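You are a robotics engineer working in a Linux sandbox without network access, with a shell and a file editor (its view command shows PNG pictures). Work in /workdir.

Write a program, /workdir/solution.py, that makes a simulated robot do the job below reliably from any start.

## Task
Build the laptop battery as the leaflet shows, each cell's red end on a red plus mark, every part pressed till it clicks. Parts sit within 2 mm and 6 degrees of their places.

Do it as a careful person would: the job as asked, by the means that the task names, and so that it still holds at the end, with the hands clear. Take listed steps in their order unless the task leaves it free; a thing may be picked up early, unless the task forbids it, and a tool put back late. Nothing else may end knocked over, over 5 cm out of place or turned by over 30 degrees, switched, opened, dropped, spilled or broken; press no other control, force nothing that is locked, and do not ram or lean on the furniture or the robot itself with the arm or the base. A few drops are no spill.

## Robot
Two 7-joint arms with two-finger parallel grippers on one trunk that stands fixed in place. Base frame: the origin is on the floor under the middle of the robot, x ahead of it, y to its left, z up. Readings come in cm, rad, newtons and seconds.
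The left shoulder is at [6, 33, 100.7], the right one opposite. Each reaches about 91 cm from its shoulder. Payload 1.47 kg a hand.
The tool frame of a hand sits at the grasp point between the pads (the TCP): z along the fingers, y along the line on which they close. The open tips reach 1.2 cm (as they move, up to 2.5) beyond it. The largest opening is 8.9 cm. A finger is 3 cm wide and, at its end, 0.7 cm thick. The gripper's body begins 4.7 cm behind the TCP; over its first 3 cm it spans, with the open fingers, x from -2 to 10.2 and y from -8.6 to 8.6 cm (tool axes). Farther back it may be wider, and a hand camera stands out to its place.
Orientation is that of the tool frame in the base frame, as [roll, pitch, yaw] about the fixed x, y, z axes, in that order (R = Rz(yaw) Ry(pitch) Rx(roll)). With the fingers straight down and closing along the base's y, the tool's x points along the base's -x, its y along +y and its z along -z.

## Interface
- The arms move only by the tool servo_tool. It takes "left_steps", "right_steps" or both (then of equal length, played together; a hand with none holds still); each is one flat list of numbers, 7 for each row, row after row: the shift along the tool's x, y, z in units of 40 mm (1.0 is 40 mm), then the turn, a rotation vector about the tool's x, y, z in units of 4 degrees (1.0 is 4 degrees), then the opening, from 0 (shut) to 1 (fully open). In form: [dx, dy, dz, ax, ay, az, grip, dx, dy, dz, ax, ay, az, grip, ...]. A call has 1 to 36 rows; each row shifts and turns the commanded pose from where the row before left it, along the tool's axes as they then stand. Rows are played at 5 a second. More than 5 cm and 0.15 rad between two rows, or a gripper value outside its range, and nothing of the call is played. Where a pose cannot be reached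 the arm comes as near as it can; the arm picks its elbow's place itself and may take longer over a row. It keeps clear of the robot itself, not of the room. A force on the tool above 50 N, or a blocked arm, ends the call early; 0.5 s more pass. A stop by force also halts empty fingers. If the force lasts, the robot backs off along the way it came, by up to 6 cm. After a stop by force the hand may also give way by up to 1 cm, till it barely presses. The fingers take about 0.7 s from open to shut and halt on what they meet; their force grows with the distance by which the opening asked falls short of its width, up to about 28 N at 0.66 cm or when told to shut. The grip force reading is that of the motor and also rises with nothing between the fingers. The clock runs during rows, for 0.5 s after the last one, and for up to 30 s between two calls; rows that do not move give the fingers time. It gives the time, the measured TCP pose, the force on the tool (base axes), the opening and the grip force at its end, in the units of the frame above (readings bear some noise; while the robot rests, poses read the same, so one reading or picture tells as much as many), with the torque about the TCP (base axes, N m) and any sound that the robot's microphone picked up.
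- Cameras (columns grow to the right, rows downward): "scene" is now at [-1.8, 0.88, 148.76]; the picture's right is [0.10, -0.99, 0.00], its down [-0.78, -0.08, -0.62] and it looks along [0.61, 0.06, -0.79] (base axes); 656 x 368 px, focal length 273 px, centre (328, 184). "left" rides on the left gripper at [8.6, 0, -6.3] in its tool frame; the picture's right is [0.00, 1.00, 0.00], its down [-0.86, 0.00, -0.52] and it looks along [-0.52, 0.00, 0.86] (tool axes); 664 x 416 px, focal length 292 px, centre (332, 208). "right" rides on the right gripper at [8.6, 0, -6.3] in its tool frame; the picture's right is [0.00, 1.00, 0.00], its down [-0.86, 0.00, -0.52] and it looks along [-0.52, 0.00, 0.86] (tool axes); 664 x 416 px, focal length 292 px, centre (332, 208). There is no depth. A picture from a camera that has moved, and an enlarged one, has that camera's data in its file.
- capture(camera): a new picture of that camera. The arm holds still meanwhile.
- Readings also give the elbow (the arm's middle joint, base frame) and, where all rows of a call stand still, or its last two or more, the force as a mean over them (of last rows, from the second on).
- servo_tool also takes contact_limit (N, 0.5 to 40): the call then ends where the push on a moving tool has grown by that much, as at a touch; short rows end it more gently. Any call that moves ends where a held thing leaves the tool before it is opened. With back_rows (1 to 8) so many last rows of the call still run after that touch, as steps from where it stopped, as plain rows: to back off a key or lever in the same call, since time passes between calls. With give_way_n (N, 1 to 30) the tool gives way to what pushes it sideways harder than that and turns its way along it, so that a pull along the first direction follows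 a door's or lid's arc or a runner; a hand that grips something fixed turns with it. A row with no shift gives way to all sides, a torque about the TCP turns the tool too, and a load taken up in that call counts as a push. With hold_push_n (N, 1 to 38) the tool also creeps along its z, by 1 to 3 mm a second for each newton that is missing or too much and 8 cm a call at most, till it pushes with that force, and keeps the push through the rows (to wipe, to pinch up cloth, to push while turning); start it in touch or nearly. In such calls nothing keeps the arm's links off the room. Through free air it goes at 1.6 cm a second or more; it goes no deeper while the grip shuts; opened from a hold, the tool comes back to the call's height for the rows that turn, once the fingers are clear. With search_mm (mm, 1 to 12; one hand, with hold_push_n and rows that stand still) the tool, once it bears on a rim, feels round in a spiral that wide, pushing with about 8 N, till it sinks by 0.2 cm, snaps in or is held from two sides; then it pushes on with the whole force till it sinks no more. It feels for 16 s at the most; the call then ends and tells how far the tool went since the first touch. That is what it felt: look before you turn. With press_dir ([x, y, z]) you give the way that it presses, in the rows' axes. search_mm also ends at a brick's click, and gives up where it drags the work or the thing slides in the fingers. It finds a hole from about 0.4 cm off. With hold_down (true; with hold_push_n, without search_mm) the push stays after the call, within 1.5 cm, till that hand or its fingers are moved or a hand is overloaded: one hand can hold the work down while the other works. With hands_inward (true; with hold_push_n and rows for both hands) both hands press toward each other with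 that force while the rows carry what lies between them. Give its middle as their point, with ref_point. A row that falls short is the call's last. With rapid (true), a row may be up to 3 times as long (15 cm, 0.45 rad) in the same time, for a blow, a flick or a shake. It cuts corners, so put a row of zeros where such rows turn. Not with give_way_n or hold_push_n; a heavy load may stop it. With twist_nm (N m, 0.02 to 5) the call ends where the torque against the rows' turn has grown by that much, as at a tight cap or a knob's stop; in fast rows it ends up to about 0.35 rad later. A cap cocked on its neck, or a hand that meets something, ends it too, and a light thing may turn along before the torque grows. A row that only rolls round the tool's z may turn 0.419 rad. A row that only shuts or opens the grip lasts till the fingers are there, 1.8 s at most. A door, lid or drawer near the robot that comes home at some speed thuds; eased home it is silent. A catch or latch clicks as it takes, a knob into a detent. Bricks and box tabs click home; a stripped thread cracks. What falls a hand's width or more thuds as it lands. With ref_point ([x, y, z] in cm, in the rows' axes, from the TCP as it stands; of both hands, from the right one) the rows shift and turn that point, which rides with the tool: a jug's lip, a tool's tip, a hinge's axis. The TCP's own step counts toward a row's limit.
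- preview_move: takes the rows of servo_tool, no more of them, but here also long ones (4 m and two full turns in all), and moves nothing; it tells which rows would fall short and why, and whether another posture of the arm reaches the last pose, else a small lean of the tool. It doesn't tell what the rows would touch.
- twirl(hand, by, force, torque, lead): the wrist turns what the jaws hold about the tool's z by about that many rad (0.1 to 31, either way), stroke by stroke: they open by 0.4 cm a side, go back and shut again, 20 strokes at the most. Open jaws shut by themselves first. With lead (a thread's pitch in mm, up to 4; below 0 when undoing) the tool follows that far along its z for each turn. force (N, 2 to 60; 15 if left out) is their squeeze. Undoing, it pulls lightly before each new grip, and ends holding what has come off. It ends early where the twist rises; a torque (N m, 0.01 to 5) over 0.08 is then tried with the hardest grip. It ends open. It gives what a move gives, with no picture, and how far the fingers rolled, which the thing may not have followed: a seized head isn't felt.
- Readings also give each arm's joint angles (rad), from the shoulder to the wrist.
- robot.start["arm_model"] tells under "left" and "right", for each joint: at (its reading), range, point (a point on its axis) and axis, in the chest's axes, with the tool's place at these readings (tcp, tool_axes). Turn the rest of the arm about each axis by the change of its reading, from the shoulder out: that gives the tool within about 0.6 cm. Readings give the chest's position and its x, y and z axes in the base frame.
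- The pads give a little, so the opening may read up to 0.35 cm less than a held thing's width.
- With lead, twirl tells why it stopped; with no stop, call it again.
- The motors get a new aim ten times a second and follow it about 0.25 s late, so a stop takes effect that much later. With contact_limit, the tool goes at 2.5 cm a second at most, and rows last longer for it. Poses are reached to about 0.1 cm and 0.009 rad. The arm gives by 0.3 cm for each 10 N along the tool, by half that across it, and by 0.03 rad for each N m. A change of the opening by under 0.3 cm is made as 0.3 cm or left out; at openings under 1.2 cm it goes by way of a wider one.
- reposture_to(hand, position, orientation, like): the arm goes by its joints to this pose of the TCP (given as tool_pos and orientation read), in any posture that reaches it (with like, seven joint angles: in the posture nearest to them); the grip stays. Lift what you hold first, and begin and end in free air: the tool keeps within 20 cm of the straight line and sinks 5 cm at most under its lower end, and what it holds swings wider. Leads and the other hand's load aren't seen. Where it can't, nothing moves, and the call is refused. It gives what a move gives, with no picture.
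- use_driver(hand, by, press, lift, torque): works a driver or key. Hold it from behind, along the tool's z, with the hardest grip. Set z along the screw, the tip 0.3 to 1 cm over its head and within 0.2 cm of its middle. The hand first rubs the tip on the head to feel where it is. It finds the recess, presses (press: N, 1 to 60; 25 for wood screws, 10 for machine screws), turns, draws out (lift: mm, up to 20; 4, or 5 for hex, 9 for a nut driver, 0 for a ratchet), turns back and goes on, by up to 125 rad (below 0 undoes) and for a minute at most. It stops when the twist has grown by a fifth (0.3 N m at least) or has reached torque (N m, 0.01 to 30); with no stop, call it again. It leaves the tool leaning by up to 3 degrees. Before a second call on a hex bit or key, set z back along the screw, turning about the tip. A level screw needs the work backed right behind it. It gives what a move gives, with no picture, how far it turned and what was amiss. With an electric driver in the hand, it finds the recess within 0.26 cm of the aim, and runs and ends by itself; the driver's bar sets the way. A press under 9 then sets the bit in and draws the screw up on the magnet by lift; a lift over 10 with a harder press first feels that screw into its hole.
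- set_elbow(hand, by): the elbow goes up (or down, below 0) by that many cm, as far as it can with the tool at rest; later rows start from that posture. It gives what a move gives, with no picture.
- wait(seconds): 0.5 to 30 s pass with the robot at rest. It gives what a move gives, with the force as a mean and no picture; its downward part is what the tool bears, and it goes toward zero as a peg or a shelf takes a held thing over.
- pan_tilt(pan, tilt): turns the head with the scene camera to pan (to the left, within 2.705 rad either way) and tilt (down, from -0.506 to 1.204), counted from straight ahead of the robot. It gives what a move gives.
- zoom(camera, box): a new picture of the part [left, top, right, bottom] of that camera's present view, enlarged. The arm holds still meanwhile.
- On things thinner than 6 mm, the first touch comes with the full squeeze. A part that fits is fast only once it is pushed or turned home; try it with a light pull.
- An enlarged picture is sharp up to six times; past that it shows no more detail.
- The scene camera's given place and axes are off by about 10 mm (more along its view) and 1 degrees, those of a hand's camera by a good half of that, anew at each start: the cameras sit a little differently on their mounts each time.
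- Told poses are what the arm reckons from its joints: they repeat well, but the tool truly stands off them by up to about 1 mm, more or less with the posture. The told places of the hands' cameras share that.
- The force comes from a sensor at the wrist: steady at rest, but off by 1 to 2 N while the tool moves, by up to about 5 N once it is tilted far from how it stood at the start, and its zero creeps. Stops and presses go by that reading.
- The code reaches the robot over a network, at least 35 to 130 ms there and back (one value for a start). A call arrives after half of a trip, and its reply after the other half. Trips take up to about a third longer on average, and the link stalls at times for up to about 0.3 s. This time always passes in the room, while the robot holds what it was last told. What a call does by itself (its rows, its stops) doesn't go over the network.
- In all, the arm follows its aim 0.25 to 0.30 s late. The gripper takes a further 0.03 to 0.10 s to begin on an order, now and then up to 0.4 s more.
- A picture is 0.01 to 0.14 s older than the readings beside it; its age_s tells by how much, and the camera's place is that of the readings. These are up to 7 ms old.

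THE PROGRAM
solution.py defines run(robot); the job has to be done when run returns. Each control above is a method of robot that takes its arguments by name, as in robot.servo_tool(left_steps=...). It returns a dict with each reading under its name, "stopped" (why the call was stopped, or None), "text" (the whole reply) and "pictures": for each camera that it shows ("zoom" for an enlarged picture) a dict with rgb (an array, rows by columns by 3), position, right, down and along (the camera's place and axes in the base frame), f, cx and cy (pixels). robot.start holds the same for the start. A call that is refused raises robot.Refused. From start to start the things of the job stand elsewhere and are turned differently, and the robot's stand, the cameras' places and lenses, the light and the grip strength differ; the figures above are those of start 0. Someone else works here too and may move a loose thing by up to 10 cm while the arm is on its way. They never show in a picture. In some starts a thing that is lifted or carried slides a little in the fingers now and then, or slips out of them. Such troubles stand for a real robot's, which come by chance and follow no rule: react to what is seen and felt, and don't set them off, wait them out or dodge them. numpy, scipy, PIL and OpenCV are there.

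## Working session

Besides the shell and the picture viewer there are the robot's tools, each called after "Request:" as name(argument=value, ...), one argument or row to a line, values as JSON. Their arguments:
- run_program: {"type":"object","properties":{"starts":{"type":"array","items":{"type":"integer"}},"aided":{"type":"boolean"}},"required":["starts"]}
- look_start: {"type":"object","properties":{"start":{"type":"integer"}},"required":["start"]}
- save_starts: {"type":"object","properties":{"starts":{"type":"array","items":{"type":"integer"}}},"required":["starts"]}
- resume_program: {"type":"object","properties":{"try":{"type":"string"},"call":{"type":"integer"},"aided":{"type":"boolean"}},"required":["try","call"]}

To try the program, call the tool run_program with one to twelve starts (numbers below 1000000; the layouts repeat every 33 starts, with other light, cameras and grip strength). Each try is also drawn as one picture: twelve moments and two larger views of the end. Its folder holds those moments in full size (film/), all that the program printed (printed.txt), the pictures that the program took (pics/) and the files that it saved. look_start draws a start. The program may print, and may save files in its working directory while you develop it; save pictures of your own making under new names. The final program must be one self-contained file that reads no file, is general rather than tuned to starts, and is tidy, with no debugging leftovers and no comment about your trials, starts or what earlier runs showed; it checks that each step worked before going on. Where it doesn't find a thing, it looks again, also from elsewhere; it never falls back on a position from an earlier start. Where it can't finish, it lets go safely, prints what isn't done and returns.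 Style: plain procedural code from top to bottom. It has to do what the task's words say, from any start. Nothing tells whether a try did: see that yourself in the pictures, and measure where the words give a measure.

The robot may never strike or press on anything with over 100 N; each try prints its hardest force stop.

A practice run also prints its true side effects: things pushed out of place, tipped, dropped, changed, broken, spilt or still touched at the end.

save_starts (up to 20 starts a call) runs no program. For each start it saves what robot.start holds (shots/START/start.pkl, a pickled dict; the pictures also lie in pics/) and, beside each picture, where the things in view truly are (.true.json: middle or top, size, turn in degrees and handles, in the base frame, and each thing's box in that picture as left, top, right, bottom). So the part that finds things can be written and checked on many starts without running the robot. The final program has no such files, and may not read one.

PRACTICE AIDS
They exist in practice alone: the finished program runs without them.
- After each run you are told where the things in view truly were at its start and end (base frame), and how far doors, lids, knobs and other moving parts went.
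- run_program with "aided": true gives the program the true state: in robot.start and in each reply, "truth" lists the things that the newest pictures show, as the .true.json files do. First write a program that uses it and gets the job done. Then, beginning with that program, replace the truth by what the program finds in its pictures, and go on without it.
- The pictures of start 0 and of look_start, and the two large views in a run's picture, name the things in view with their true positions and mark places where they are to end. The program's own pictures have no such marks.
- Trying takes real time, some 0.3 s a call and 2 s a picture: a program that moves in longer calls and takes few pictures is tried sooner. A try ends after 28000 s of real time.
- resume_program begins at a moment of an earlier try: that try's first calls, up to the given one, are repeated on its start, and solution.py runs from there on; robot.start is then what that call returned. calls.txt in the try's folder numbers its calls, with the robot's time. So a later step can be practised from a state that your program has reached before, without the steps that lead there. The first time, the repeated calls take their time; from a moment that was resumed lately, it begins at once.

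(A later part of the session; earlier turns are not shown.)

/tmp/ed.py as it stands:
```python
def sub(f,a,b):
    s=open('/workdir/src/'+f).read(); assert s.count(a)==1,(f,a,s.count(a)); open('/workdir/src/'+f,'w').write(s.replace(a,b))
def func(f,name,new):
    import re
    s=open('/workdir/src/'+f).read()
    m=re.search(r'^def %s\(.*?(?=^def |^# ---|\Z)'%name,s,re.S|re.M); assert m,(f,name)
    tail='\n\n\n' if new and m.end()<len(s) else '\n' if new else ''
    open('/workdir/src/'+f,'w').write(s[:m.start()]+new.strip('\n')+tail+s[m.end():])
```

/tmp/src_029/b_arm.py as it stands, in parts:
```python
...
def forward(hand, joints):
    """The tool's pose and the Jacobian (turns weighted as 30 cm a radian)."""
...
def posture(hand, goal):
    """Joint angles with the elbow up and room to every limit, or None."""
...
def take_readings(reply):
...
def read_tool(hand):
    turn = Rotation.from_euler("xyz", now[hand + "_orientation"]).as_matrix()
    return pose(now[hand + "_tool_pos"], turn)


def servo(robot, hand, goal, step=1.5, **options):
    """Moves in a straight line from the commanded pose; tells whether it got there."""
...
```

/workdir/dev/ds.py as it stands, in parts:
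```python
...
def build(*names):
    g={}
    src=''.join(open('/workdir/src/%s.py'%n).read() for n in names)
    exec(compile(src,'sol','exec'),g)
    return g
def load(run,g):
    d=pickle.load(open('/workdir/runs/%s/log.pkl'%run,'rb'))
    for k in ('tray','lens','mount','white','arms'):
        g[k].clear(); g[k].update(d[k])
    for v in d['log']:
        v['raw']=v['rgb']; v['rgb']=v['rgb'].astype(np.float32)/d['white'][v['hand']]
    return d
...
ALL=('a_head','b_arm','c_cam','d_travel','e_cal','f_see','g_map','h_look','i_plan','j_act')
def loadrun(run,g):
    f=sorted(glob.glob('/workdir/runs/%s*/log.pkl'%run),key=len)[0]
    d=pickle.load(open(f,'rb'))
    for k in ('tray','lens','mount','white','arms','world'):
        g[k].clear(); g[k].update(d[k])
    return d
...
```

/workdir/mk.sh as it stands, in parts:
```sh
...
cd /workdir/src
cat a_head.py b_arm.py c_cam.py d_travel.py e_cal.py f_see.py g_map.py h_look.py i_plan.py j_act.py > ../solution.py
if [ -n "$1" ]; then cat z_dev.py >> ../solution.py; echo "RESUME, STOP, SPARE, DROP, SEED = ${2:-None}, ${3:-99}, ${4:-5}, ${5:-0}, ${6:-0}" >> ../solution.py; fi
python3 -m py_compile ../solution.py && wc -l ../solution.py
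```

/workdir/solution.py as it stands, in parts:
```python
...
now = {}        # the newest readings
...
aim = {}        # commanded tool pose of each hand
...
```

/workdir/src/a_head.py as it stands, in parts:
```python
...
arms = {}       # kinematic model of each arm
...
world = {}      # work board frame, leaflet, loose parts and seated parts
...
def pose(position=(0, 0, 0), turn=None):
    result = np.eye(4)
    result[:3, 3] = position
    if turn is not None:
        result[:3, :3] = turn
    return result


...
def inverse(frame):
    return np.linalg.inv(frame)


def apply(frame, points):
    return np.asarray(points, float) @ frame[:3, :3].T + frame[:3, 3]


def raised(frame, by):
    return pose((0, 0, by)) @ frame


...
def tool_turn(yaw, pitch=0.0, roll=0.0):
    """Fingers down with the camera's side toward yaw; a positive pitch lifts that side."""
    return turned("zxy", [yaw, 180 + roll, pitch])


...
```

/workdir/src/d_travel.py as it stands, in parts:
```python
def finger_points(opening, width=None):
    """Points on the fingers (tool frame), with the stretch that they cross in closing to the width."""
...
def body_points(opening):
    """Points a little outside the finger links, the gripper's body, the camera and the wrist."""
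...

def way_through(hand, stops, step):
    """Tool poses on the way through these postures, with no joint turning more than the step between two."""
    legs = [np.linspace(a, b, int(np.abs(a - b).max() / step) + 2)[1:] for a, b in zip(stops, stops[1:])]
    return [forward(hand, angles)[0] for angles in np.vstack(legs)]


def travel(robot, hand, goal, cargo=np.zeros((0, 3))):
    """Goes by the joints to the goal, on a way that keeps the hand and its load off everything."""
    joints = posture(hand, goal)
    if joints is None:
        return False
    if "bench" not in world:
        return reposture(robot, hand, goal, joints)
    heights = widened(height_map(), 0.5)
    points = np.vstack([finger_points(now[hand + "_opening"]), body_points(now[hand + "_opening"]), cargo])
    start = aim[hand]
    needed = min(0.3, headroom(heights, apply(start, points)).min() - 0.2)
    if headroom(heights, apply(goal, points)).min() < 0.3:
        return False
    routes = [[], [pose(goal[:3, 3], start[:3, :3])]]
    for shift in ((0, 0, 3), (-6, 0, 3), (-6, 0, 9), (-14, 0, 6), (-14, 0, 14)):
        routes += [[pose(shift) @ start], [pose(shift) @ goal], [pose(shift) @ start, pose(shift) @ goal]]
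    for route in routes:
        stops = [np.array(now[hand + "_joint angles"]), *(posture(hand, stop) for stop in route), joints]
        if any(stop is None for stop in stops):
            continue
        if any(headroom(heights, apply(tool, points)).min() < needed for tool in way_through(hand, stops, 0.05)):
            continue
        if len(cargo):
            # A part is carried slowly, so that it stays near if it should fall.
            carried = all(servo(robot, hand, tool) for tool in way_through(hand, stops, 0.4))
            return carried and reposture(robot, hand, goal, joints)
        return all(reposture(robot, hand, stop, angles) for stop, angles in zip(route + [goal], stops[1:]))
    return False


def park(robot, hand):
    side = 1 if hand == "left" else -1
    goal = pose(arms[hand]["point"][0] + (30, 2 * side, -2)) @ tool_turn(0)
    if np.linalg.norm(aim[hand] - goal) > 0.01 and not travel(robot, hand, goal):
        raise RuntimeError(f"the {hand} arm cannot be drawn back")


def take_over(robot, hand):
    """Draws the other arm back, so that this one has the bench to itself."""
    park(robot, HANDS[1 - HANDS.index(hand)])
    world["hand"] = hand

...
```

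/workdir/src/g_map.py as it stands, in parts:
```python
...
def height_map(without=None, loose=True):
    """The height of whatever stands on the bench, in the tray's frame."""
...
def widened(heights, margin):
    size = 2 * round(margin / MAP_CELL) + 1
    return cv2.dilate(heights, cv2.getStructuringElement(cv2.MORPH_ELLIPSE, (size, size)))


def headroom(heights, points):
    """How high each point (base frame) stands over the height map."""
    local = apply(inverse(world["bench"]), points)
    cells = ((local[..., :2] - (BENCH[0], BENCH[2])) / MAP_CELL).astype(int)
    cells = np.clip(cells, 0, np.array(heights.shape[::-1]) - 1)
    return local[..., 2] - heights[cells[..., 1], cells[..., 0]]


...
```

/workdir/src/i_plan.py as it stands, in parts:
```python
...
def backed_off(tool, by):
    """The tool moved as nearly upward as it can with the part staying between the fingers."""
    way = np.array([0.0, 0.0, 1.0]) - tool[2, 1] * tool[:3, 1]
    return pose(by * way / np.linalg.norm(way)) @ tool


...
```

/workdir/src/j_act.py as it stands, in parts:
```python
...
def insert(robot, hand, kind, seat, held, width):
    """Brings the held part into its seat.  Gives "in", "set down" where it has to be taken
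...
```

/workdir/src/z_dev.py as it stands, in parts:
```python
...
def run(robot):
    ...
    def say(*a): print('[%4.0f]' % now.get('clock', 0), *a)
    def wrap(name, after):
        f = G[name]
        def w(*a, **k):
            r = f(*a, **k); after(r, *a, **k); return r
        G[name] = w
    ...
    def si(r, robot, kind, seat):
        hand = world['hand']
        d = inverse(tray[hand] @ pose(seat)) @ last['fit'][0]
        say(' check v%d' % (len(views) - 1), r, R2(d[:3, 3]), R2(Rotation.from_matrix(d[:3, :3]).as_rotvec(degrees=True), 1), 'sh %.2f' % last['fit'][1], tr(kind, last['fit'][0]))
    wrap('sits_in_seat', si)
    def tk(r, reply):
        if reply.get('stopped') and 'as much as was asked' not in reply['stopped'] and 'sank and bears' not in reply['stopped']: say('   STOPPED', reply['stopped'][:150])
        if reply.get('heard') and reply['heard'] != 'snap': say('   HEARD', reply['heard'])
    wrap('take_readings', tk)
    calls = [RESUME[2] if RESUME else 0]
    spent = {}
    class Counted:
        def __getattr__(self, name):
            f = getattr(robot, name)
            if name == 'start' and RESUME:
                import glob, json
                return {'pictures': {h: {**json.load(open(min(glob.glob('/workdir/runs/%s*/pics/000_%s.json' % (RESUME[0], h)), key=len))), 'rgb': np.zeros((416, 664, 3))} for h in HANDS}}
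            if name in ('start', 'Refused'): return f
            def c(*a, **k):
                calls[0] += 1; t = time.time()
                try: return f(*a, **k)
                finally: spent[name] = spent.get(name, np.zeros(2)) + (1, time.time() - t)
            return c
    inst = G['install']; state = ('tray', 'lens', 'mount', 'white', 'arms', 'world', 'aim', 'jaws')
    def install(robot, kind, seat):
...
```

Request:
resume_program(
  try="029_start42",
  call=101,
  aided=true,
)

```text
start 42: the program ran to its end; ended at 348 s after 126 calls; force stops 0; side effects: none; picture: runs/030_start42/film.png
truly, at the start (base frame, cm): control board middle [42.0, 14.0, 75.9], turned -90.0 degrees; yellow contact block middle [47.5, -7.1, 75.6], turned -86.0 degrees; battery cell middle [40.5, 23.9, 75.7], turned -167.0 degrees; battery cell middle [58.3, -16.7, 75.7], turned 104.0 degrees; battery cell middle [62.3, 39.8, 75.7], turned -168.0 degrees; battery cell middle [63.0, -8.7, 75.7], turned -28.0 degrees; battery cell middle [38.1, 33.9, 75.7], turned 21.0 degrees; battery cell middle [42.8, -14.6, 75.7], turned -54.0 degrees; battery lid middle [62.0, 9.2, 75.9], turned 88.0 degrees; grey battery foot middle [43.0, 44.8, 75.3], turned 70.0 degrees; grey battery foot middle [37.1, 0.9, 75.3], turned -68.0 degrees; battery shell middle [51.5, 12.0, 75.6], turned -90.0 degrees; battery work board middle [49.5, 12.0, 74.7], turned -90.0 degrees; battery leaflet middle [82.4, 6.4, 87.3], turned -83.0 degrees
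truly, at the end (base frame, cm): control board middle [51.5, 13.4, 75.5], turned -90.0 degrees; yellow contact block middle [47.5, -7.1, 75.6], turned -86.0 degrees; battery cell middle [40.5, 23.8, 75.7], turned -167.0 degrees; battery cell middle [58.4, -16.6, 75.7], turned 104.0 degrees; battery cell middle [62.3, 39.7, 75.7], turned -168.0 degrees; battery cell middle [63.1, -8.5, 75.7], turned -28.0 degrees; battery cell middle [38.1, 33.8, 75.7], turned 21.0 degrees; battery cell middle [42.9, -14.5, 75.7], turned -54.0 degrees; battery lid middle [62.0, 9.2, 75.9], turned 88.0 degrees; grey battery foot middle [43.0, 44.8, 75.3], turned 70.0 degrees; grey battery foot middle [37.1, 0.9, 75.3], turned -68.0 degrees; battery work board middle [49.5, 12.0, 74.7], turned -90.0 degrees; battery shell middle [51.5, 12.0, 75.6], turned -90.0 degrees
resume ('029_start42', 0, 101) 143.4 143.4
[ 143] == step 0 board call 101
[ 159] examine left board [42.0, 13.9, 75.9] v4 FAILED sh 0.05
[ 190] SURVEY False ce ce fo li ce bo ce ce ce bl fo 
[ 211] examine left board [46.8, 13.4, 75.1] v12 ERR [-0.06, -0.1, -0.06] yaw -0 tilt 0/1 sh 0.63
[ 211]  plan left w4.0 gap0.6 lean1 roll0 tip[-0.0, -0.7, -0.2]
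[ 227]  pick ok sh 0.78 shift [-0.01, -0.0, 0.0] open 3.99 None
[ 249]   feel True over seat [0.03, -0.03, 0.73] [0.0, 0.8, 1.0]
[ 252]  insert SET DOWN
[ 270] examine left board [37.7, 11.9, 75.1] v17 ERR [-0.05, -0.07, -0.06] yaw -0 tilt 0/1 sh 0.72
[ 270]  plan left w1.6 gap0.6 lean1 roll1 tip[1.4, 0.0, -0.1]
[ 288]  pick ok sh 0.77 shift [-0.03, -0.01, -0.0] open 1.6 None
[ 304]  held v18 [0.16, -0.03, -0.03] [0.0, 0.3, -0.0] sh 0.95/0.97 ERR [-0.06, -0.02, -0.08] yaw 0 tilt 1/0 off [-0.03, -0.11, -0.0]
[ 308]   feel True over seat [0.04, -0.01, 0.8] [0.2, 0.3, 0.1]
[ 313]   EASE to -0.07  [[0.0, -0.0, 0.0], [0.0, -0.0, 0.0], [-0.0, -0.0, 0.0]]
[ 316]  insert in
[ 323]   feel True over seat [0.01, -0.02, 0.16] [0.1, 0.4, 1.3]
[ 330]   press clicked [[-3.0, 2.0, 15.0], [-4.0, 2.0, 16.0], [-3.0, 2.0, 17.0]]
[ 344]  check v20 True [0.01, -0.0, 0.06] [1.2, 0.2, 0.2] sh 0.73 ERR [-0.02, -0.06, 0.01] yaw 0 tilt 0/1
Not done: block, cell, cell, cell, cell, cell, cell, lid, foot, foot
real 286 s, cpu 35 {'servo_tool': [83.0, 159.0], 'reposture_to': [22.0, 74.0], 'capture': [7.0, 7.0], 'zoom': [14.0, 13.0]}
```

Request:
resume_program(
  try="029_start46",
  call=101,
  aided=true,
)

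```text
start 46: the program ran to its end; ended at 259 s after 69 calls; force stops 0; side effects: none; picture: runs/031_start46/film.png
truly, at the start (base frame, cm): control board middle [57.0, 9.0, 75.9], turned -90.0 degrees; yellow contact block middle [47.6, -6.8, 75.5], turned 151.0 degrees; battery cell middle [49.3, 18.6, 75.7], turned 113.0 degrees; battery cell middle [60.5, -21.6, 75.7], turned -77.0 degrees; battery cell middle [68.6, 29.0, 75.7], turned -63.0 degrees; battery cell middle [79.4, -15.2, 75.7], turned 29.0 degrees; battery cell middle [57.6, 31.1, 75.7], turned -84.0 degrees; battery cell middle [75.1, -22.5, 75.7], turned 124.0 degrees; battery lid middle [76.7, 7.0, 75.9], turned -90.0 degrees; grey battery foot middle [71.5, 21.4, 75.3], turned 151.0 degrees; grey battery foot middle [50.4, -12.0, 75.3], turned 79.0 degrees; battery work board middle [64.5, 7.0, 74.7], turned -90.0 degrees; battery shell middle [66.5, 7.0, 75.6], turned -90.0 degrees
truly, at the end (base frame, cm): control board middle [52.0, 5.3, 75.2], turned 89.0 degrees; yellow contact block middle [47.6, -6.8, 75.5], turned 151.0 degrees; battery cell middle [49.3, 18.6, 75.7], turned 113.0 degrees; battery cell middle [60.5, -21.6, 75.7], turned -77.0 degrees; battery cell middle [68.6, 29.0, 75.7], turned -63.0 degrees; battery cell middle [79.4, -15.2, 75.7], turned 29.0 degrees; battery cell middle [57.6, 31.1, 75.7], turned -84.0 degrees; battery cell middle [75.1, -22.5, 75.7], turned 124.0 degrees; battery lid middle [76.7, 7.0, 75.9], turned -90.0 degrees; grey battery foot middle [71.5, 21.4, 75.3], turned 151.0 degrees; grey battery foot middle [50.4, -12.0, 75.3], turned 79.0 degrees; battery work board middle [64.5, 7.0, 74.7], turned -90.0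 degrees; battery shell middle [66.5, 7.0, 75.6], turned -90.0 degrees
resume ('029_start46', 0, 101) 142.8 142.8
[ 143] == step 0 board call 101
[ 158] examine left board [57.0, 9.2, 75.9] v4 FAILED sh 0.04
[ 184] SURVEY False ce ce li ce ce bo ce ce bl fo fo 
[ 202] examine left board [61.8, 8.4, 75.4] v12 ERR [0.07, 0.08, -0.22] yaw 0 tilt 90/90 sh 0.67
[ 202]  plan left w4.0 gap0.6 lean0 roll-0 tip[-0.0, -0.47, 1.47]
[ 217]  pick ok sh 0.65 shift [0.01, -0.04, 0.0] open 4.0 None
[ 248]   feel True over seat [-0.0, -0.0, 0.48] [1.4, 0.3, 1.8]
[ 251]  insert SET DOWN
[ 253] examine left board [52.4, 5.5, 75.2] v13 FAILED sh 0.65
Stopped: the left arm cannot be drawn back
Stopped: the left arm cannot be drawn back
Not done: board, block, cell, cell, cell, cell, cell, cell, lid, foot, foot
real 177 s, cpu 36 {'servo_tool': [42.0, 86.0], 'reposture_to': [14.0, 44.0], 'capture': [6.0, 5.0], 'zoom': [7.0, 7.0]}
```

Request:
resume_program(
  try="029_start48",
  call=102,
  aided=true,
)

```text
start 48: the program ran to its end; ended at 367 s after 129 calls; force stops 0; side effects: none; picture: runs/032_start48/film.png
truly, at the start (base frame, cm): control board middle [42.0, -6.0, 75.9], turned -90.0 degrees; yellow contact block middle [65.3, -32.0, 75.6], turned 26.0 degrees; battery cell middle [35.9, 8.5, 75.7], turned -99.0 degrees; battery cell middle [35.5, -9.8, 75.7], turned -66.0 degrees; battery cell middle [46.6, 21.2, 75.7], turned 109.0 degrees; battery cell middle [37.4, -23.4, 75.7], turned 139.0 degrees; battery cell middle [58.4, 14.0, 75.7], turned 85.0 degrees; battery cell middle [43.3, -37.2, 75.7], turned -116.0 degrees; battery lid middle [61.7, -8.0, 75.9], turned -90.0 degrees; grey battery foot middle [56.7, 23.4, 75.3], turned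 51.0 degrees; grey battery foot middle [62.3, -22.4, 75.3], turned -95.0 degrees; battery shell middle [51.5, -8.0, 75.6], turned -90.0 degrees; battery work board middle [49.5, -8.0, 74.7], turned -90.0 degrees; battery leaflet middle [77.7, -1.8, 87.3], turned -90.0 degrees
truly, at the end (base frame, cm): control board middle [51.5, -6.6, 75.5], turned -90.0 degrees; yellow contact block middle [65.3, -32.0, 75.6], turned 26.0 degrees; battery cell middle [35.8, 8.5, 75.7], turned -99.0 degrees; battery cell middle [35.4, -9.8, 75.7], turned -66.0 degrees; battery cell middle [46.5, 21.2, 75.7], turned 109.0 degrees; battery cell middle [37.5, -23.3, 75.7], turned 139.0 degrees; battery cell middle [58.3, 14.0, 75.7], turned 85.0 degrees; battery cell middle [43.2, -37.1, 75.7], turned -116.0 degrees; battery lid middle [61.7, -8.0, 75.9], turned -90.0 degrees; grey battery foot middle [56.7, 23.4, 75.3], turned 51.0 degrees; grey battery foot middle [62.3, -22.4, 75.3], turned -95.0 degrees; battery work board middle [49.5, -8.0, 74.7], turned -90.0 degrees; battery shell middle [51.5, -8.0, 75.6], turned -90.0 degrees; purple cloth middle [72.5, 46.1, 75.4], its own corners [[60.7, 51.1, 75.2], [63.0, 40.2, 74.1], [77.6, 36.2, 74.1], [81.4, 57.1, 74.1]], 34% lying open
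resume ('029_start48', 0, 102) 156.3 156.3
[ 156] == step 0 board call 102
[ 171] examine right board [41.9, -5.9, 75.9] v4 FAILED sh 0.03
[ 197] SURVEY False bl ce ce li ce fo bo ce ce ce fo 
[ 216] examine right board [47.4, -6.3, 75.7] v12 ERR [0.04, -0.04, 0.04] yaw 0 tilt 63/61 sh 0.71
[ 216]  plan right w4.0 gap0.6 lean29 roll0 tip[0.0, -0.47, 1.46]
[ 232]  pick ok sh 0.67 shift [0.0, 0.02, -0.0] open 3.99 None
[ 266]   feel True over seat [0.01, 0.04, 0.73] [-0.6, -0.6, 0.7]
[ 269]  insert SET DOWN
[ 292] examine left board [40.2, 8.6, 75.1] v17 ERR [-0.06, 0.14, -0.05] yaw -0 tilt 0/1 sh 0.69
[ 292]  plan left w1.6 gap0.6 lean1 roll-1 tip[1.4, -0.0, -0.1]
[ 308]  pick ok sh 0.76 shift [-0.04, -0.02, -0.0] open 1.59 None
[ 325]  held v18 [-0.14, -0.03, 0.04] [0.0, 0.2, 0.2] sh 0.88/0.89 ERR [-0.05, 0.07, -0.01] yaw 0 tilt 1/0 off [-0.06, 0.03, -0.02]
[ 331]   feel True over seat [0.05, -0.01, 0.12] [-0.2, -0.2, 1.0]
[ 333]  insert in
[ 341]   feel True over seat [0.03, 0.06, 0.12] [0.0, 0.0, 0.9]
[ 349]   press clicked [[-2.0, 2.0, 14.0], [-2.0, 3.0, 15.0], [-2.0, 3.0, 16.0]]
[ 364]  check v20 True [0.08, 0.05, -0.01] [1.4, 0.4, -0.1] sh 0.72 ERR [-0.07, 0.05, -0.05] yaw -0 tilt 0/1
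Not done: block, cell, cell, cell, cell, cell, cell, lid, foot, foot
real 307 s, cpu 26 {'reposture_to': [24.0, 82.0], 'servo_tool': [84.0, 178.0], 'capture': [7.0, 7.0], 'zoom': [14.0, 15.0]}
```

```bash
cd /tmp; tail -8 /workdir/runs/031_start46/calls.txt; cat > t13.py <<'E'
import sys,time; sys.path.insert(0,'/workdir/dev')
from ds import *
g=build(*ALL); d=loadrun('031_start46',g); globals().update(g)
hand='left'
b=world['laid'][-1]; print(np.round(b,2))
v=d['views'][-1]
tool=v['aim']@pose((0,0,0)); 
# reconstruct
held=inverse(backed_off(tool,-5))@[p for p in [d['views'][11]['fit']]][0]
tl=b@inverse(held); start=backed_off(tl,5); print(np.round(start,2)); j=posture(hand,start); print(j, arms[hand]['range'])
heights = widened(height_map(), 0.5)
points = np.vstack([finger_points(8.88), body_points(8.88)])
print(headroom(heights, apply(start, points)).min())
goal=pose(arms[hand]["point"][0] + (30, 2, -2)) @ tool_turn(0); jg=posture(hand,goal); print(jg)
for shift in ((0,0,0),(0, 0, 3), (-6, 0, 3), (-6, 0, 9), (-14, 0, 6), (-14, 0, 14),(0,0,10)):
    s=posture(hand,pose(shift)@start); print(shift,s if s is None else np.round(s,2), None if s is None else min(headroom(heights, apply(t, points)).min() for t in way_through(hand,[j,s,jg],0.05)))
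E
python3 t13.py
```

```text
162 237.2 s servo_tool
163 238.7 s servo_tool
164 239.8 s servo_tool
165 248.4 s servo_tool
166 249.4 s servo_tool
167 251.4 s servo_tool
168 252.6 s servo_tool
169 258.7 s servo_tool
[[ 0.   -0.91  0.42 52.44]
 [ 1.    0.    0.    5.54]
 [-0.    0.42  0.91 75.24]
 [ 0.    0.    0.    1.  ]]
[[ 0.42 -0.    0.91 51.28]
 [ 0.   -1.   -0.    5.57]
 [ 0.91  0.   -0.42 82.39]
 [ 0.    0.    0.    1.  ]]
[ 0.75656862  0.31651734  0.          2.38932003 -2.17014465  0.84790137
  2.75203341] [[-3.05433  3.05433]
 [-2.02458  2.05949]
 [-3.05433  3.05433]
 [-0.05236  3.15905]
 [-3.05433  3.05433]
 [-1.65806  3.10669]
 [-3.05433  3.05433]]
4.42498099353746
[-6.62485124e-02 -6.05665201e-01  0.00000000e+00  2.52447408e+00
  7.98822014e-05  1.22274771e+00 -6.66362766e-02]
(0, 0, 0) [ 0.76  0.32  0.    2.39 -2.17  0.85  2.75] 4.423989990224527
(0, 0, 3) [ 0.75  0.23  0.    2.41 -2.12  0.81  2.67] 5.929432077460433
(-6, 0, 3) [ 0.88  0.12  0.    2.55 -2.02  0.88  2.69] 6.500997524973798
(-6, 0, 9) [ 0.86 -0.06  0.    2.57 -1.9   0.81  2.48] 5.7530218482975215
(-14, 0, 6) [ 1.11 -0.1   0.    2.72 -1.75  0.96  2.57] 6.626737986616789
(-14, 0, 14) [ 1.1  -0.37  0.    2.72 -1.57  0.94  2.26] 5.955195926646212
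(0, 0, 10) [ 0.73  0.04  0.    2.42 -1.99  0.71  2.46] 6.103650819080059
```

```bash
cd /tmp; cat > e35.py <<'E'
from ed import *
func('d_travel.py','way_through','')
func('b_arm.py','reposture','''
def way_through(hand, stops, step):
    """Tool poses on the way through these postures, no joint turning by more than the step at a time."""
    legs = [np.linspace(a, b, int(np.abs(a - b).max() / step) + 2)[1:] for a, b in zip(stops, stops[1:])]
    return [forward(hand, angles)[0] for angles in np.vstack(legs)]


def glide(robot, hand, joints):
    """Moves slowly, in short straight lines, along the way that the joints would take."""
    stops = [np.array(now[hand + "_joint angles"]), joints]
    return all(servo(robot, hand, tool) for tool in way_through(hand, stops, 0.4))


def reposture(robot, hand, goal, joints):
    """Moves by the joints, or glides where that is refused; tells whether it got there."""
    angles = Rotation.from_matrix(goal[:3, :3]).as_euler("xyz")
    try:
        reply = take_readings(robot.reposture_to(hand=hand, position=goal[:3, 3].tolist(),
                                                 orientation=angles.tolist(), like=joints.tolist()))
    except robot.Refused:
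        return glide(robot, hand, joints) and servo(robot, hand, goal)
    aim[hand] = read_tool(hand) if reply["stopped"] else goal
    return not reply["stopped"]
''')
sub('z_dev.py','''                try: return f(*a, **k)
''','''                try: return f(*a, **k)
                except robot.Refused as e: say('   REFUSED', name, str(e)[:300]); raise
''')
E
python3 e35.py; cd /workdir; ./mk.sh dev "[('029_start46',0,167),('029_start45',7,740),('029_start50',7,674),('029_start43',4,384),('029_start44',6,746)]" 1 6; sed -i "s/('029_start46',0,167)/('031_start46',0,167)/" solution.py; head -3 runs/031_start46/calls.txt; ls runs/031_start46
```

```text
1609 ../solution.py
1 3.4 s reposture_to
2 7.0 s reposture_to
3 9.9 s reposture_to
calls.txt
film
film.png
log.pkl
pics
printed.txt
snap0.pkl
solution.py
```

Request:
resume_program(
  try="031_start46",
  call=167,
  aided=true,
)

```text
start 46: the program ran to its end; ended at 259 s after 2 calls; force stops 0; side effects: none; picture: runs/033_start46/film.png
truly, at the start (base frame, cm): control board middle [57.0, 9.0, 75.9], turned -90.0 degrees; yellow contact block middle [47.6, -6.8, 75.5], turned 151.0 degrees; battery cell middle [49.3, 18.6, 75.7], turned 113.0 degrees; battery cell middle [60.5, -21.6, 75.7], turned -77.0 degrees; battery cell middle [68.6, 29.0, 75.7], turned -63.0 degrees; battery cell middle [79.4, -15.2, 75.7], turned 29.0 degrees; battery cell middle [57.6, 31.1, 75.7], turned -84.0 degrees; battery cell middle [75.1, -22.5, 75.7], turned 124.0 degrees; battery lid middle [76.7, 7.0, 75.9], turned -90.0 degrees; grey battery foot middle [71.5, 21.4, 75.3], turned 151.0 degrees; grey battery foot middle [50.4, -12.0, 75.3], turned 79.0 degrees; battery work board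 middle [64.5, 7.0, 74.7], turned -90.0 degrees; battery shell middle [66.5, 7.0, 75.6], turned -90.0 degrees
truly, at the end (base frame, cm): control board middle [52.0, 5.3, 75.2], turned 89.0 degrees; yellow contact block middle [47.6, -6.8, 75.5], turned 151.0 degrees; battery cell middle [49.3, 18.6, 75.7], turned 113.0 degrees; battery cell middle [60.5, -21.6, 75.7], turned -77.0 degrees; battery cell middle [68.6, 29.0, 75.7], turned -63.0 degrees; battery cell middle [79.4, -15.2, 75.7], turned 29.0 degrees; battery cell middle [57.6, 31.1, 75.7], turned -84.0 degrees; battery cell middle [75.1, -22.5, 75.7], turned 124.0 degrees; battery lid middle [76.7, 7.0, 75.9], turned -90.0 degrees; grey battery foot middle [71.5, 21.4, 75.3], turned 151.0 degrees; grey battery foot middle [50.4, -12.0, 75.3], turned 79.0 degrees; battery work board middle [64.5, 7.0, 74.7], turned -90.0 degrees; battery shell middle [66.5, 7.0, 75.6], turned -90.0 degrees
resume ('031_start46', 0, 167) 251.4 251.3
[ 251] == step 0 board call 167
[ 253] examine left board [57.0, 9.2, 75.9] v0 FAILED sh 0.00
Stopped: the left arm cannot be drawn back
Stopped: the left arm cannot be drawn back
Not done: board, block, cell, cell, cell, cell, cell, cell, lid, foot, foot
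real 15 s, cpu 10 {'servo_tool': [2.0, 5.0]}
```

Request:
resume_program(
  try="029_start45",
  call=740,
  aided=true,
)

```text
start 45: the program ran to its end; ended at 1177 s after 72 calls; force stops 0; side effects: none; picture: runs/034_start45/film.png
truly, at the start (base frame, cm): control board middle [42.0, 4.0, 75.9], turned -90.0 degrees; yellow contact block middle [38.6, -12.1, 75.6], turned -4.0 degrees; battery cell middle [35.9, 22.3, 75.7], turned 17.0 degrees; battery cell middle [36.5, -20.9, 75.7], turned -95.0 degrees; battery cell middle [43.5, 31.0, 75.7], turned -109.0 degrees; battery cell middle [62.2, -23.3, 75.7], turned 112.0 degrees; battery cell middle [41.1, 14.3, 75.7], turned 155.0 degrees; battery cell middle [61.1, -14.5, 75.7], turned -110.0 degrees; battery lid middle [61.7, 2.0, 75.9], turned -90.0 degrees; grey battery foot middle [42.4, 24.6, 75.3], turned 175.0 degrees; grey battery foot middle [47.3, -27.8, 75.3], turned -113.0 degrees; battery shell middle [51.5, 2.0, 75.6], turned -90.0 degrees; battery work board middle [49.5, 2.0, 74.7], turned -90.0 degrees; battery leaflet middle [80.9, 0.7, 87.3], turned -80.0 degrees
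truly, at the end (base frame, cm): control board middle [51.5, 3.4, 75.5], turned -90.0 degrees; yellow contact block middle [51.5, -8.5, 75.9], turned -91.0 degrees; battery cell middle [53.6, 2.0, 76.1], turned -90.0 degrees; battery cell middle [53.6, 8.9, 76.0], turned -90.0 degrees; battery cell middle [49.4, 8.9, 76.0], turned -90.0 degrees; battery cell middle [49.4, 2.0, 76.0], turned -90.0 degrees; battery cell middle [53.6, -4.9, 76.0], turned -90.0 degrees; battery cell middle [49.4, -4.9, 76.1], turned -90.0 degrees; battery lid middle [61.7, 2.0, 75.9], turned -90.0 degrees; grey battery foot middle [42.4, 24.6, 75.3], turned 175.0 degrees; grey battery foot middle [47.3, -27.8, 75.3], turned -113.0 degrees; battery work board middle [49.5, 2.0, 74.7], turned -90.0 degrees; battery shell middle [51.5, 2.0, 75.6], turned -90.0 degrees
resume ('029_start45', 7, 740) 1069.1 1069.1
[1069] == step 7 cell call 740
[1076] examine right cell [60.9, -14.5, 75.6] v1 FAILED sh 0.33
[1100] SURVEY False fo li ce fo 
[1113] examine right cell [52.6, -6.7, 77.5] v8 ERR [0.06, -0.04, -0.01] yaw 0 tilt 45/17 sh 0.65
[1113]  plan right w1.8 gap0.3 lean17 roll13 tip[-0.02, 0.0, -0.14]
[1129]  pick ok sh 0.61 shift [-0.08, 0.07, -0.0] open 1.84 None
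[1134]  held v9 [-0.07, 0.06, 0.06] [-0.0, 1.7, -0.0] sh 0.61/0.61 ERR [-0.02, 0.05, 0.03] yaw 0 tilt 29/2 off [0.05, 0.01, 0.05]
[1139]   feel True over seat [-0.02, 0.1, 1.05] [0.1, 1.3, -1.5]
[1144]   EASE to -0.04  [[-0.0, 1.0, 3.0], [-1.0, 0.0, 4.0], [-2.0, -0.0, 6.0]]
[1147]  insert in
[1154]   feel True over seat [0.02, 0.01, 0.53] [-0.4, 0.3, -0.2]
[1159]   press clicked [[0.0, -1.0, 6.0], [0.0, -1.0, 6.0], [-0.0, -1.0, 6.0]]
[1173]  check v11 True [0.02, -0.05, 0.19] [0.0, -0.1, 0.1] sh 0.68 ERR [-0.03, -0.05, 0.06] yaw 0 tilt 22/0
Not done: lid, foot, foot
real 155 s, cpu 18 {'servo_tool': [46.0, 76.0], 'reposture_to': [14.0, 50.0], 'capture': [6.0, 7.0], 'zoom': [6.0, 7.0]}
```

```bash
cd /workdir; cp solution.py /tmp/sol_keep.py; cat >> solution.py <<'E'
_tr = travel
def travel(robot, hand, goal, cargo=np.zeros((0, 3))):
    r = _tr(robot, hand, goal, cargo)
    if not r and not globals().get('SAID'):
        globals()['SAID'] = 1
        pickle.dump(dict(now={k: v for k, v in now.items() if k not in ('pictures', 'truth')}, aim=aim, goal=goal, hand=hand), open('fail.pkl', 'wb'))
        print('TRAVEL FAIL', hand, now[hand + '_joint angles'], np.round(aim[hand], 2), np.round(read_tool(hand), 2))
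    return r
E
```

```text
(no output)
```

Request:
resume_program(
  try="031_start46",
  call=167,
  aided=true,
)

```text
start 46: the program ran to its end; ended at 258 s after 2 calls; force stops 0; side effects: none; picture: runs/035_start46/film.png
truly, at the start (base frame, cm): control board middle [57.0, 9.0, 75.9], turned -90.0 degrees; yellow contact block middle [47.6, -6.8, 75.5], turned 151.0 degrees; battery cell middle [49.3, 18.6, 75.7], turned 113.0 degrees; battery cell middle [60.5, -21.6, 75.7], turned -77.0 degrees; battery cell middle [68.6, 29.0, 75.7], turned -63.0 degrees; battery cell middle [79.4, -15.2, 75.7], turned 29.0 degrees; battery cell middle [57.6, 31.1, 75.7], turned -84.0 degrees; battery cell middle [75.1, -22.5, 75.7], turned 124.0 degrees; battery lid middle [76.7, 7.0, 75.9], turned -90.0 degrees; grey battery foot middle [71.5, 21.4, 75.3], turned 151.0 degrees; grey battery foot middle [50.4, -12.0, 75.3], turned 79.0 degrees; battery work board middle [64.5, 7.0, 74.7], turned -90.0 degrees; battery shell middle [66.5, 7.0, 75.6], turned -90.0 degrees
truly, at the end (base frame, cm): control board middle [52.0, 5.3, 75.2], turned 89.0 degrees; yellow contact block middle [47.6, -6.8, 75.5], turned 151.0 degrees; battery cell middle [49.3, 18.6, 75.7], turned 113.0 degrees; battery cell middle [60.5, -21.6, 75.7], turned -77.0 degrees; battery cell middle [68.6, 29.0, 75.7], turned -63.0 degrees; battery cell middle [79.4, -15.2, 75.7], turned 29.0 degrees; battery cell middle [57.6, 31.1, 75.7], turned -84.0 degrees; battery cell middle [75.1, -22.5, 75.7], turned 124.0 degrees; battery lid middle [76.7, 7.0, 75.9], turned -90.0 degrees; grey battery foot middle [71.5, 21.4, 75.3], turned 151.0 degrees; grey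 battery foot middle [50.4, -12.0, 75.3], turned 79.0 degrees; battery work board middle [64.5, 7.0, 74.7], turned -90.0 degrees; battery shell middle [66.5, 7.0, 75.6], turned -90.0 degrees
resume ('031_start46', 0, 167) 251.4 251.3
[ 251] == step 0 board call 167
TRAVEL FAIL left [2.025, 1.295, -1.239, 2.548, -0.038, -0.459, 1.518] [[ 0.42 -0.    0.91 51.34]
 [ 0.   -1.   -0.    5.58]
 [ 0.91  0.   -0.42 82.4 ]
 [ 0.    0.    0.    1.  ]] [[ 0.42 -0.    0.91 51.32]
 [ 0.   -1.   -0.    5.58]
 [ 0.91  0.   -0.42 82.39]
 [ 0.    0.    0.    1.  ]]
[ 252] examine left board [57.0, 9.2, 75.9] v0 FAILED sh 0.00
Stopped: the left arm cannot be drawn back
Stopped: the left arm cannot be drawn back
Not done: board, block, cell, cell, cell, cell, cell, cell, lid, foot, foot
real 14 s, cpu 10 {'servo_tool': [2.0, 5.0]}
```

```bash
cd /workdir; sed -n 148,168p runs/031_start46/calls.txt | tr '\n' ';'; cat > /tmp/t13.py <<'E'
import sys,time; sys.path.insert(0,'/workdir/dev')
from ds import *
g=build(*ALL); d=loadrun('031_start46',g); globals().update(g)
F=pickle.load(open('/workdir/runs/035_start46/fail.pkl','rb')); hand='left'
print(F['now']['left_elbow'])
j=np.array(F['now']['left_joint angles']); start=F['aim'][hand]
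print(np.round(forward(hand,j)[0],2))
heights = widened(height_map(), 0.5)
points = np.vstack([finger_points(8.88), body_points(8.88)])
goal=pose(arms[hand]["point"][0] + (30, 2, -2)) @ tool_turn(0); jg=posture(hand,goal)
print('direct',min(headroom(heights, apply(t, points)).min() for t in way_through(hand,[j,jg],0.05)))
for shift in ((0,0,0),(0, 0, 3), (-6, 0, 3), (-6, 0, 9), (-14, 0, 6), (-14, 0, 14),(0,0,10),(0,0,20)):
    s=posture(hand,pose(shift)@start); print(shift,s if s is None else np.round(s,2), None if s is None else min(headroom(heights, apply(t, points)).min() for t in way_through(hand,[j,s,jg],0.05)))
E
python3 /tmp/t13.py; ls runs/031_start46/film
```

```text
148 215.5 s servo_tool;149 217.3 s servo_tool;150 219.8 s servo_tool;151 221.3 s servo_tool;152 222.7 s servo_tool;153 224.1 s servo_tool;154 225.7 s servo_tool;155 227.1 s servo_tool;156 228.6 s servo_tool;157 230.2 s servo_tool;158 231.7 s servo_tool;159 233.1 s servo_tool;160 234.5 s servo_tool;161 235.9 s servo_tool;162 237.2 s servo_tool;163 238.7 s servo_tool;164 239.8 s servo_tool;165 248.4 s servo_tool;166 249.4 s servo_tool;167 251.4 s servo_tool;168 252.6 s servo_tool;[-2.09, 5.11, 107.0]
[[ 0.42 -0.    0.91 51.29]
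 [ 0.   -1.   -0.    5.6 ]
 [ 0.91  0.   -0.42 82.44]
 [ 0.    0.    0.    1.  ]]
direct -9.133412125068403
(0, 0, 0) [ 0.76  0.32  0.    2.39 -2.17  0.85  2.75] -15.429682648946859
(0, 0, 3) [ 0.75  0.23  0.    2.4  -2.12  0.8   2.67] -14.610873251567831
(-6, 0, 3) [ 0.88  0.13  0.    2.55 -2.01  0.88  2.68] -14.031267529817647
(-6, 0, 9) [ 0.86 -0.06  0.    2.57 -1.89  0.81  2.48] -12.364570057215367
(-14, 0, 6) [ 1.1  -0.1   0.    2.72 -1.75  0.96  2.57] -12.48845389184936
(-14, 0, 14) [ 1.1  -0.36  0.    2.72 -1.57  0.94  2.25] -10.307118696565063
(0, 0, 10) [ 0.72  0.04  0.    2.42 -1.98  0.71  2.45] -12.61251274905694
(0, 0, 20) [ 0.7  -0.17  0.    2.39 -1.7   0.63  2.08] -9.773936146952536
00_0s.png
01_19s.png
02_45s.png
03_55s.png
04_74s.png
05_94s.png
06_114s.png
07_136s.png
08_162s.png
09_183s.png
10_220s.png
11_259s.png
```

View /workdir/runs/031_start46/film.png

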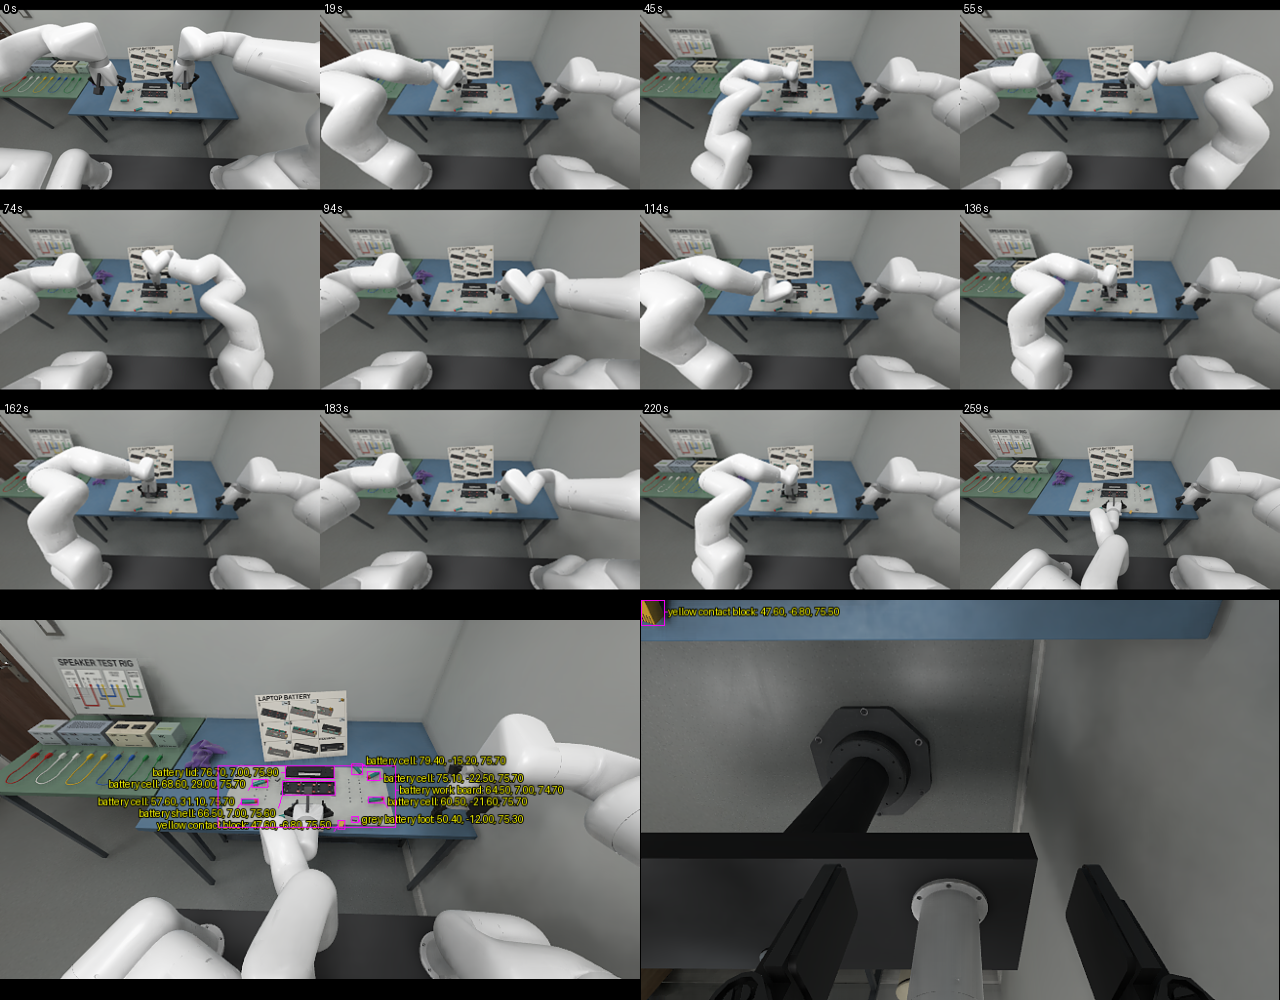

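```bash
cd /tmp; cat > e36.py <<'E'
from ed import *
func('b_arm.py','way_through','')
func('b_arm.py','glide','')
func('b_arm.py','reposture','''
def reposture(robot, hand, goal, joints):
    """Moves by the joints; tells whether it got there."""
    angles = Rotation.from_matrix(goal[:3, :3]).as_euler("xyz")
    try:
        reply = take_readings(robot.reposture_to(hand=hand, position=goal[:3, 3].tolist(),
                                                 orientation=angles.tolist(), like=joints.tolist()))
    except robot.Refused:
        return False
    aim[hand] = read_tool(hand) if reply["stopped"] else goal
    return not reply["stopped"]


def way_through(stops, step):
    """Postures on the way through these, with no joint turning more than the step between two."""
    return np.vstack([np.linspace(a, b, int(np.abs(a - b).max() / step) + 2)[1:]
                      for a, b in zip(stops, stops[1:])])


def glide(robot, hand, stops):
    """Moves slowly along the way that the joints would take, setting the elbow right where it strays."""
    for joints in way_through(stops, 0.4):
        tool = forward(hand, joints)[0]
        if not servo(robot, hand, tool):
            return False
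        strayed = np.abs(now[hand + "_joint angles"] - joints).max() > 0.25
        if strayed and not reposture(robot, hand, tool, joints):
            return False
    return True
''')
sub('d_travel.py','''        if any(headroom(heights, apply(tool, points)).min() < needed for tool in way_through(hand, stops, 0.05)):
            continue
''','''        tools = (forward(hand, angles)[0] for angles in way_through(stops, 0.05))
        if any(headroom(heights, apply(tool, points)).min() < needed for tool in tools):
            continue
''')
sub('d_travel.py','''            carried = all(servo(robot, hand, tool) for tool in way_through(hand, stops, 0.4))
            return carried and reposture(robot, hand, goal, joints)
''','''            return glide(robot, hand, stops) and reposture(robot, hand, goal, joints)
''')
func('d_travel.py','park','''
def park(robot, hand):
    """Draws the arm back beside the body, first rising where no way is free."""
    side = 1 if hand == "left" else -1
    goal = pose(arms[hand]["point"][0] + (30, 2 * side, -2)) @ tool_turn(0)
    for _ in range(4):
        if np.linalg.norm(aim[hand] - goal) < 0.01 or travel(robot, hand, goal):
            return
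        servo(robot, hand, raised(aim[hand], 7))
    raise RuntimeError(f"the {hand} arm cannot be drawn back")
''')
sub('z_dev.py','''    wrap('take_readings', tk)
''','''    wrap('take_readings', tk)
    rp = G['reposture']
    def reposture(robot, hand, goal, joints):
        before = np.array(now[hand + '_joint angles']); caller = traceback.extract_stack()[-2].name
        r = rp(robot, hand, goal, joints); off = np.abs(now[hand + '_joint angles'] - joints).max()
        if caller == 'glide' or off > 0.3: say('   repost', caller, r, 'before %.2f after %.2f' % (np.abs(before - joints).max(), off))
        return r
    G['reposture'] = reposture
''')
E
python3 e36.py; cd /workdir; ./mk.sh dev "[('029_start46',0,101),('029_start50',7,674),('029_start43',4,384),('029_start44',6,746)]" 1 6
```

```text
1626 ../solution.py
```

Request:
resume_program(
  try="029_start46",
  call=101,
  aided=true,
)

```text
start 46: the program ran to its end; ended at 350 s after 132 calls; force stops 0; side effects: none; picture: runs/036_start46/film.png
truly, at the start (base frame, cm): control board middle [57.0, 9.0, 75.9], turned -90.0 degrees; yellow contact block middle [47.6, -6.8, 75.5], turned 151.0 degrees; battery cell middle [49.3, 18.6, 75.7], turned 113.0 degrees; battery cell middle [60.5, -21.6, 75.7], turned -77.0 degrees; battery cell middle [68.6, 29.0, 75.7], turned -63.0 degrees; battery cell middle [79.4, -15.2, 75.7], turned 29.0 degrees; battery cell middle [57.6, 31.1, 75.7], turned -84.0 degrees; battery cell middle [75.1, -22.5, 75.7], turned 124.0 degrees; battery lid middle [76.7, 7.0, 75.9], turned -90.0 degrees; grey battery foot middle [71.5, 21.4, 75.3], turned 151.0 degrees; grey battery foot middle [50.4, -12.0, 75.3], turned 79.0 degrees; battery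 work board middle [64.5, 7.0, 74.7], turned -90.0 degrees; battery shell middle [66.5, 7.0, 75.6], turned -90.0 degrees
truly, at the end (base frame, cm): control board middle [66.5, 8.4, 75.5], turned -90.0 degrees; yellow contact block middle [47.6, -6.8, 75.5], turned 151.0 degrees; battery cell middle [49.3, 18.6, 75.7], turned 113.0 degrees; battery cell middle [60.5, -21.6, 75.7], turned -77.0 degrees; battery cell middle [68.6, 29.0, 75.7], turned -63.0 degrees; battery cell middle [79.4, -15.2, 75.7], turned 29.0 degrees; battery cell middle [57.6, 31.1, 75.7], turned -84.0 degrees; battery cell middle [75.1, -22.5, 75.7], turned 124.0 degrees; battery lid middle [76.7, 7.0, 75.9], turned -90.0 degrees; grey battery foot middle [50.4, -12.0, 75.3], turned 79.0 degrees
resume ('029_start46', 0, 101) 142.8 142.8
[ 143] == step 0 board call 101
[ 158] examine left board [57.0, 9.2, 75.9] v4 FAILED sh 0.06
[ 185] SURVEY False ce ce li ce ce bo ce ce bl fo fo 
[ 203] examine left board [61.8, 8.4, 75.4] v12 ERR [0.07, 0.08, -0.22] yaw 0 tilt 90/90 sh 0.66
[ 203]  plan left w4.0 gap0.6 lean0 roll-0 tip[-0.0, -0.47, 1.46]
[ 220]  pick ok sh 0.64 shift [0.02, -0.03, 0.0] open 4.0 None
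[ 227]    repost glide True before 0.34 after 0.02
[ 234]    repost glide True before 0.30 after 0.00
[ 253]   feel True over seat [0.02, 0.02, 0.48] [1.0, 0.2, 1.1]
[ 256]  insert SET DOWN
[ 274] examine left board [52.1, 7.1, 75.0] v17 ERR [0.0, 0.15, -0.23] yaw -0 tilt 0/0 sh 0.74
[ 274]  plan left w1.6 gap0.6 lean0 roll-0 tip[1.4, -0.0, -0.1]
[ 290]  pick ok sh 0.76 shift [-0.02, -0.02, 0.0] open 1.59 None
[ 300]    repost glide True before 0.30 after 0.01
[ 307]    repost glide True before 0.25 after 0.02
[ 309]  held v18 [-0.05, 0.04, 0.05] [0.0, 0.8, 0.2] sh 0.93/0.93 ERR [0.06, 0.08, -0.25] yaw 0 tilt 0/1 off [0.02, 0.01, -0.02]
[ 315]   feel True over seat [0.04, -0.05, 0.03] [0.2, 0.2, 1.6]
[ 317]  insert in
[ 324]   feel True over seat [-0.0, -0.03, 0.14] [0.5, -0.2, 0.9]
[ 333]   press clicked [[-4.0, 1.0, 14.0], [-4.0, 2.0, 16.0], [-5.0, 2.0, 17.0]]
[ 346]  check v20 True [0.03, 0.04, -0.01] [1.7, 0.1, -0.0] sh 0.70 ERR [0.07, 0.1, -0.11] yaw 0 tilt 0/2
Not done: block, cell, cell, cell, cell, cell, cell, lid, foot, foot
real 299 s, cpu 32 {'servo_tool': [85.0, 170.0], 'reposture_to': [26.0, 77.0], 'capture': [7.0, 7.0], 'zoom': [14.0, 14.0]}
```

Request:
resume_program(
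  try="029_start50",
  call=674,
  aided=true,
)

```text
start 50: the program ran to its end; ended at 1164 s after 104 calls; force stops 0; side effects: none; picture: runs/037_start50/film.png
truly, at the start (base frame, cm): control board middle [47.0, 9.0, 75.9], turned -90.0 degrees; yellow contact block middle [69.1, -12.4, 75.6], turned -89.0 degrees; battery cell middle [62.7, 39.7, 75.7], turned -28.0 degrees; battery cell middle [60.6, -21.4, 75.7], turned 79.0 degrees; battery cell middle [68.3, 24.9, 75.7], turned 170.0 degrees; battery cell middle [69.8, -18.4, 75.7], turned 126.0 degrees; battery cell middle [39.4, 20.3, 75.7], turned -101.0 degrees; battery cell middle [41.0, -16.9, 75.7], turned -117.0 degrees; battery lid middle [66.7, 7.0, 75.9], turned -90.0 degrees; grey battery foot middle [65.2, 32.7, 75.3], turned -44.0 degrees; grey battery foot middle [37.4, -8.0, 75.1], turned -9.0 degrees; battery work board middle [54.5, 7.0, 74.7], turned -90.0 degrees; battery shell middle [56.5, 7.0, 75.6], turned -90.0 degrees
truly, at the end (base frame, cm): control board middle [56.5, 8.4, 75.5], turned -90.0 degrees; yellow contact block middle [56.5, -3.5, 75.9], turned -90.0 degrees; battery cell middle [54.4, 13.9, 76.1], turned -90.0 degrees; battery cell middle [58.6, 0.1, 76.0], turned -90.0 degrees; battery cell middle [54.4, 7.0, 76.1], turned -90.0 degrees; battery cell middle [54.4, 0.1, 76.0], turned -90.0 degrees; battery cell middle [58.6, 13.9, 76.1], turned -90.0 degrees; battery cell middle [58.6, 7.0, 76.1], turned -90.0 degrees; battery lid middle [66.7, 7.0, 75.9], turned -90.0 degrees; grey battery foot middle [65.2, 32.7, 75.3], turned -44.0 degrees; grey battery foot middle [37.3, -8.0, 75.1], turned -7.0 degrees; battery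 work board middle [54.5, 7.0, 74.7], turned -90.0 degrees; battery shell middle [56.5, 7.0, 75.6], turned -90.0 degrees
resume ('029_start50', 7, 674) 997.5 997.5
[ 998] == step 7 cell call 674
[1004] examine right cell [69.8, -18.3, 75.7] v1 FAILED sh 0.00
[1028] SURVEY False li fo ce fo 
[1041] examine right cell [57.0, -0.9, 77.2] v8 ERR [-0.07, 0.06, 0.08] yaw 1 tilt 22/22 sh 0.64
[1041]  plan right w1.8 gap0.6 lean15 roll0 tip[1.76, -0.0, -0.33]
[1058]  pick ok sh 0.63 shift [-0.01, -0.02, 0.0] open 1.85 None
[1067]    repost glide True before 0.29 after 0.01
[1080]   feel True over seat [0.02, -0.1, 0.71] [0.1, -0.9, 0.3]
[1083]  insert SET DOWN
[1092] examine right cell [48.6, -2.1, 75.7] v12 ERR [-0.01, 0.03, 0.03] yaw 0 tilt 9/0 sh 0.84
[1092]  plan right w1.8 gap0.6 lean0 roll0 tip[0.0, -0.0, -0.32]
[1107]  pick ok sh 0.87 shift [-0.01, 0.03, -0.0] open 1.8 None
[1118]    repost glide True before 0.32 after 0.01
[1125]  held v13 [-0.16, -0.02, 0.17] [0.0, 0.1, 0.2] sh 0.67/0.68 ERR [-0.04, 0.1, -0.12] yaw 0 tilt 9/0 off [-0.04, 0.03, 0.02]
[1131]   feel True over seat [0.04, 0.03, 0.55] [0.4, -0.9, -0.1]
[1133]  insert in
[1141]   feel True over seat [0.08, -0.01, 0.56] [0.2, -0.6, 0.9]
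[1148]   press clicked [[-0.0, -1.0, 5.0], [-0.0, -1.0, 6.0], [0.0, -1.0, 6.0]]
[1160]  check v15 True [-0.01, -0.03, 0.14] [0.0, 0.0, -0.1] sh 0.67 ERR [-0.05, 0.05, 0.15] yaw -0 tilt 1/0
Not done: lid, foot, foot
real 246 s, cpu 22 {'servo_tool': [68.0, 148.0], 'reposture_to': [20.0, 59.0], 'capture': [7.0, 8.0], 'zoom': [9.0, 10.0]}
```

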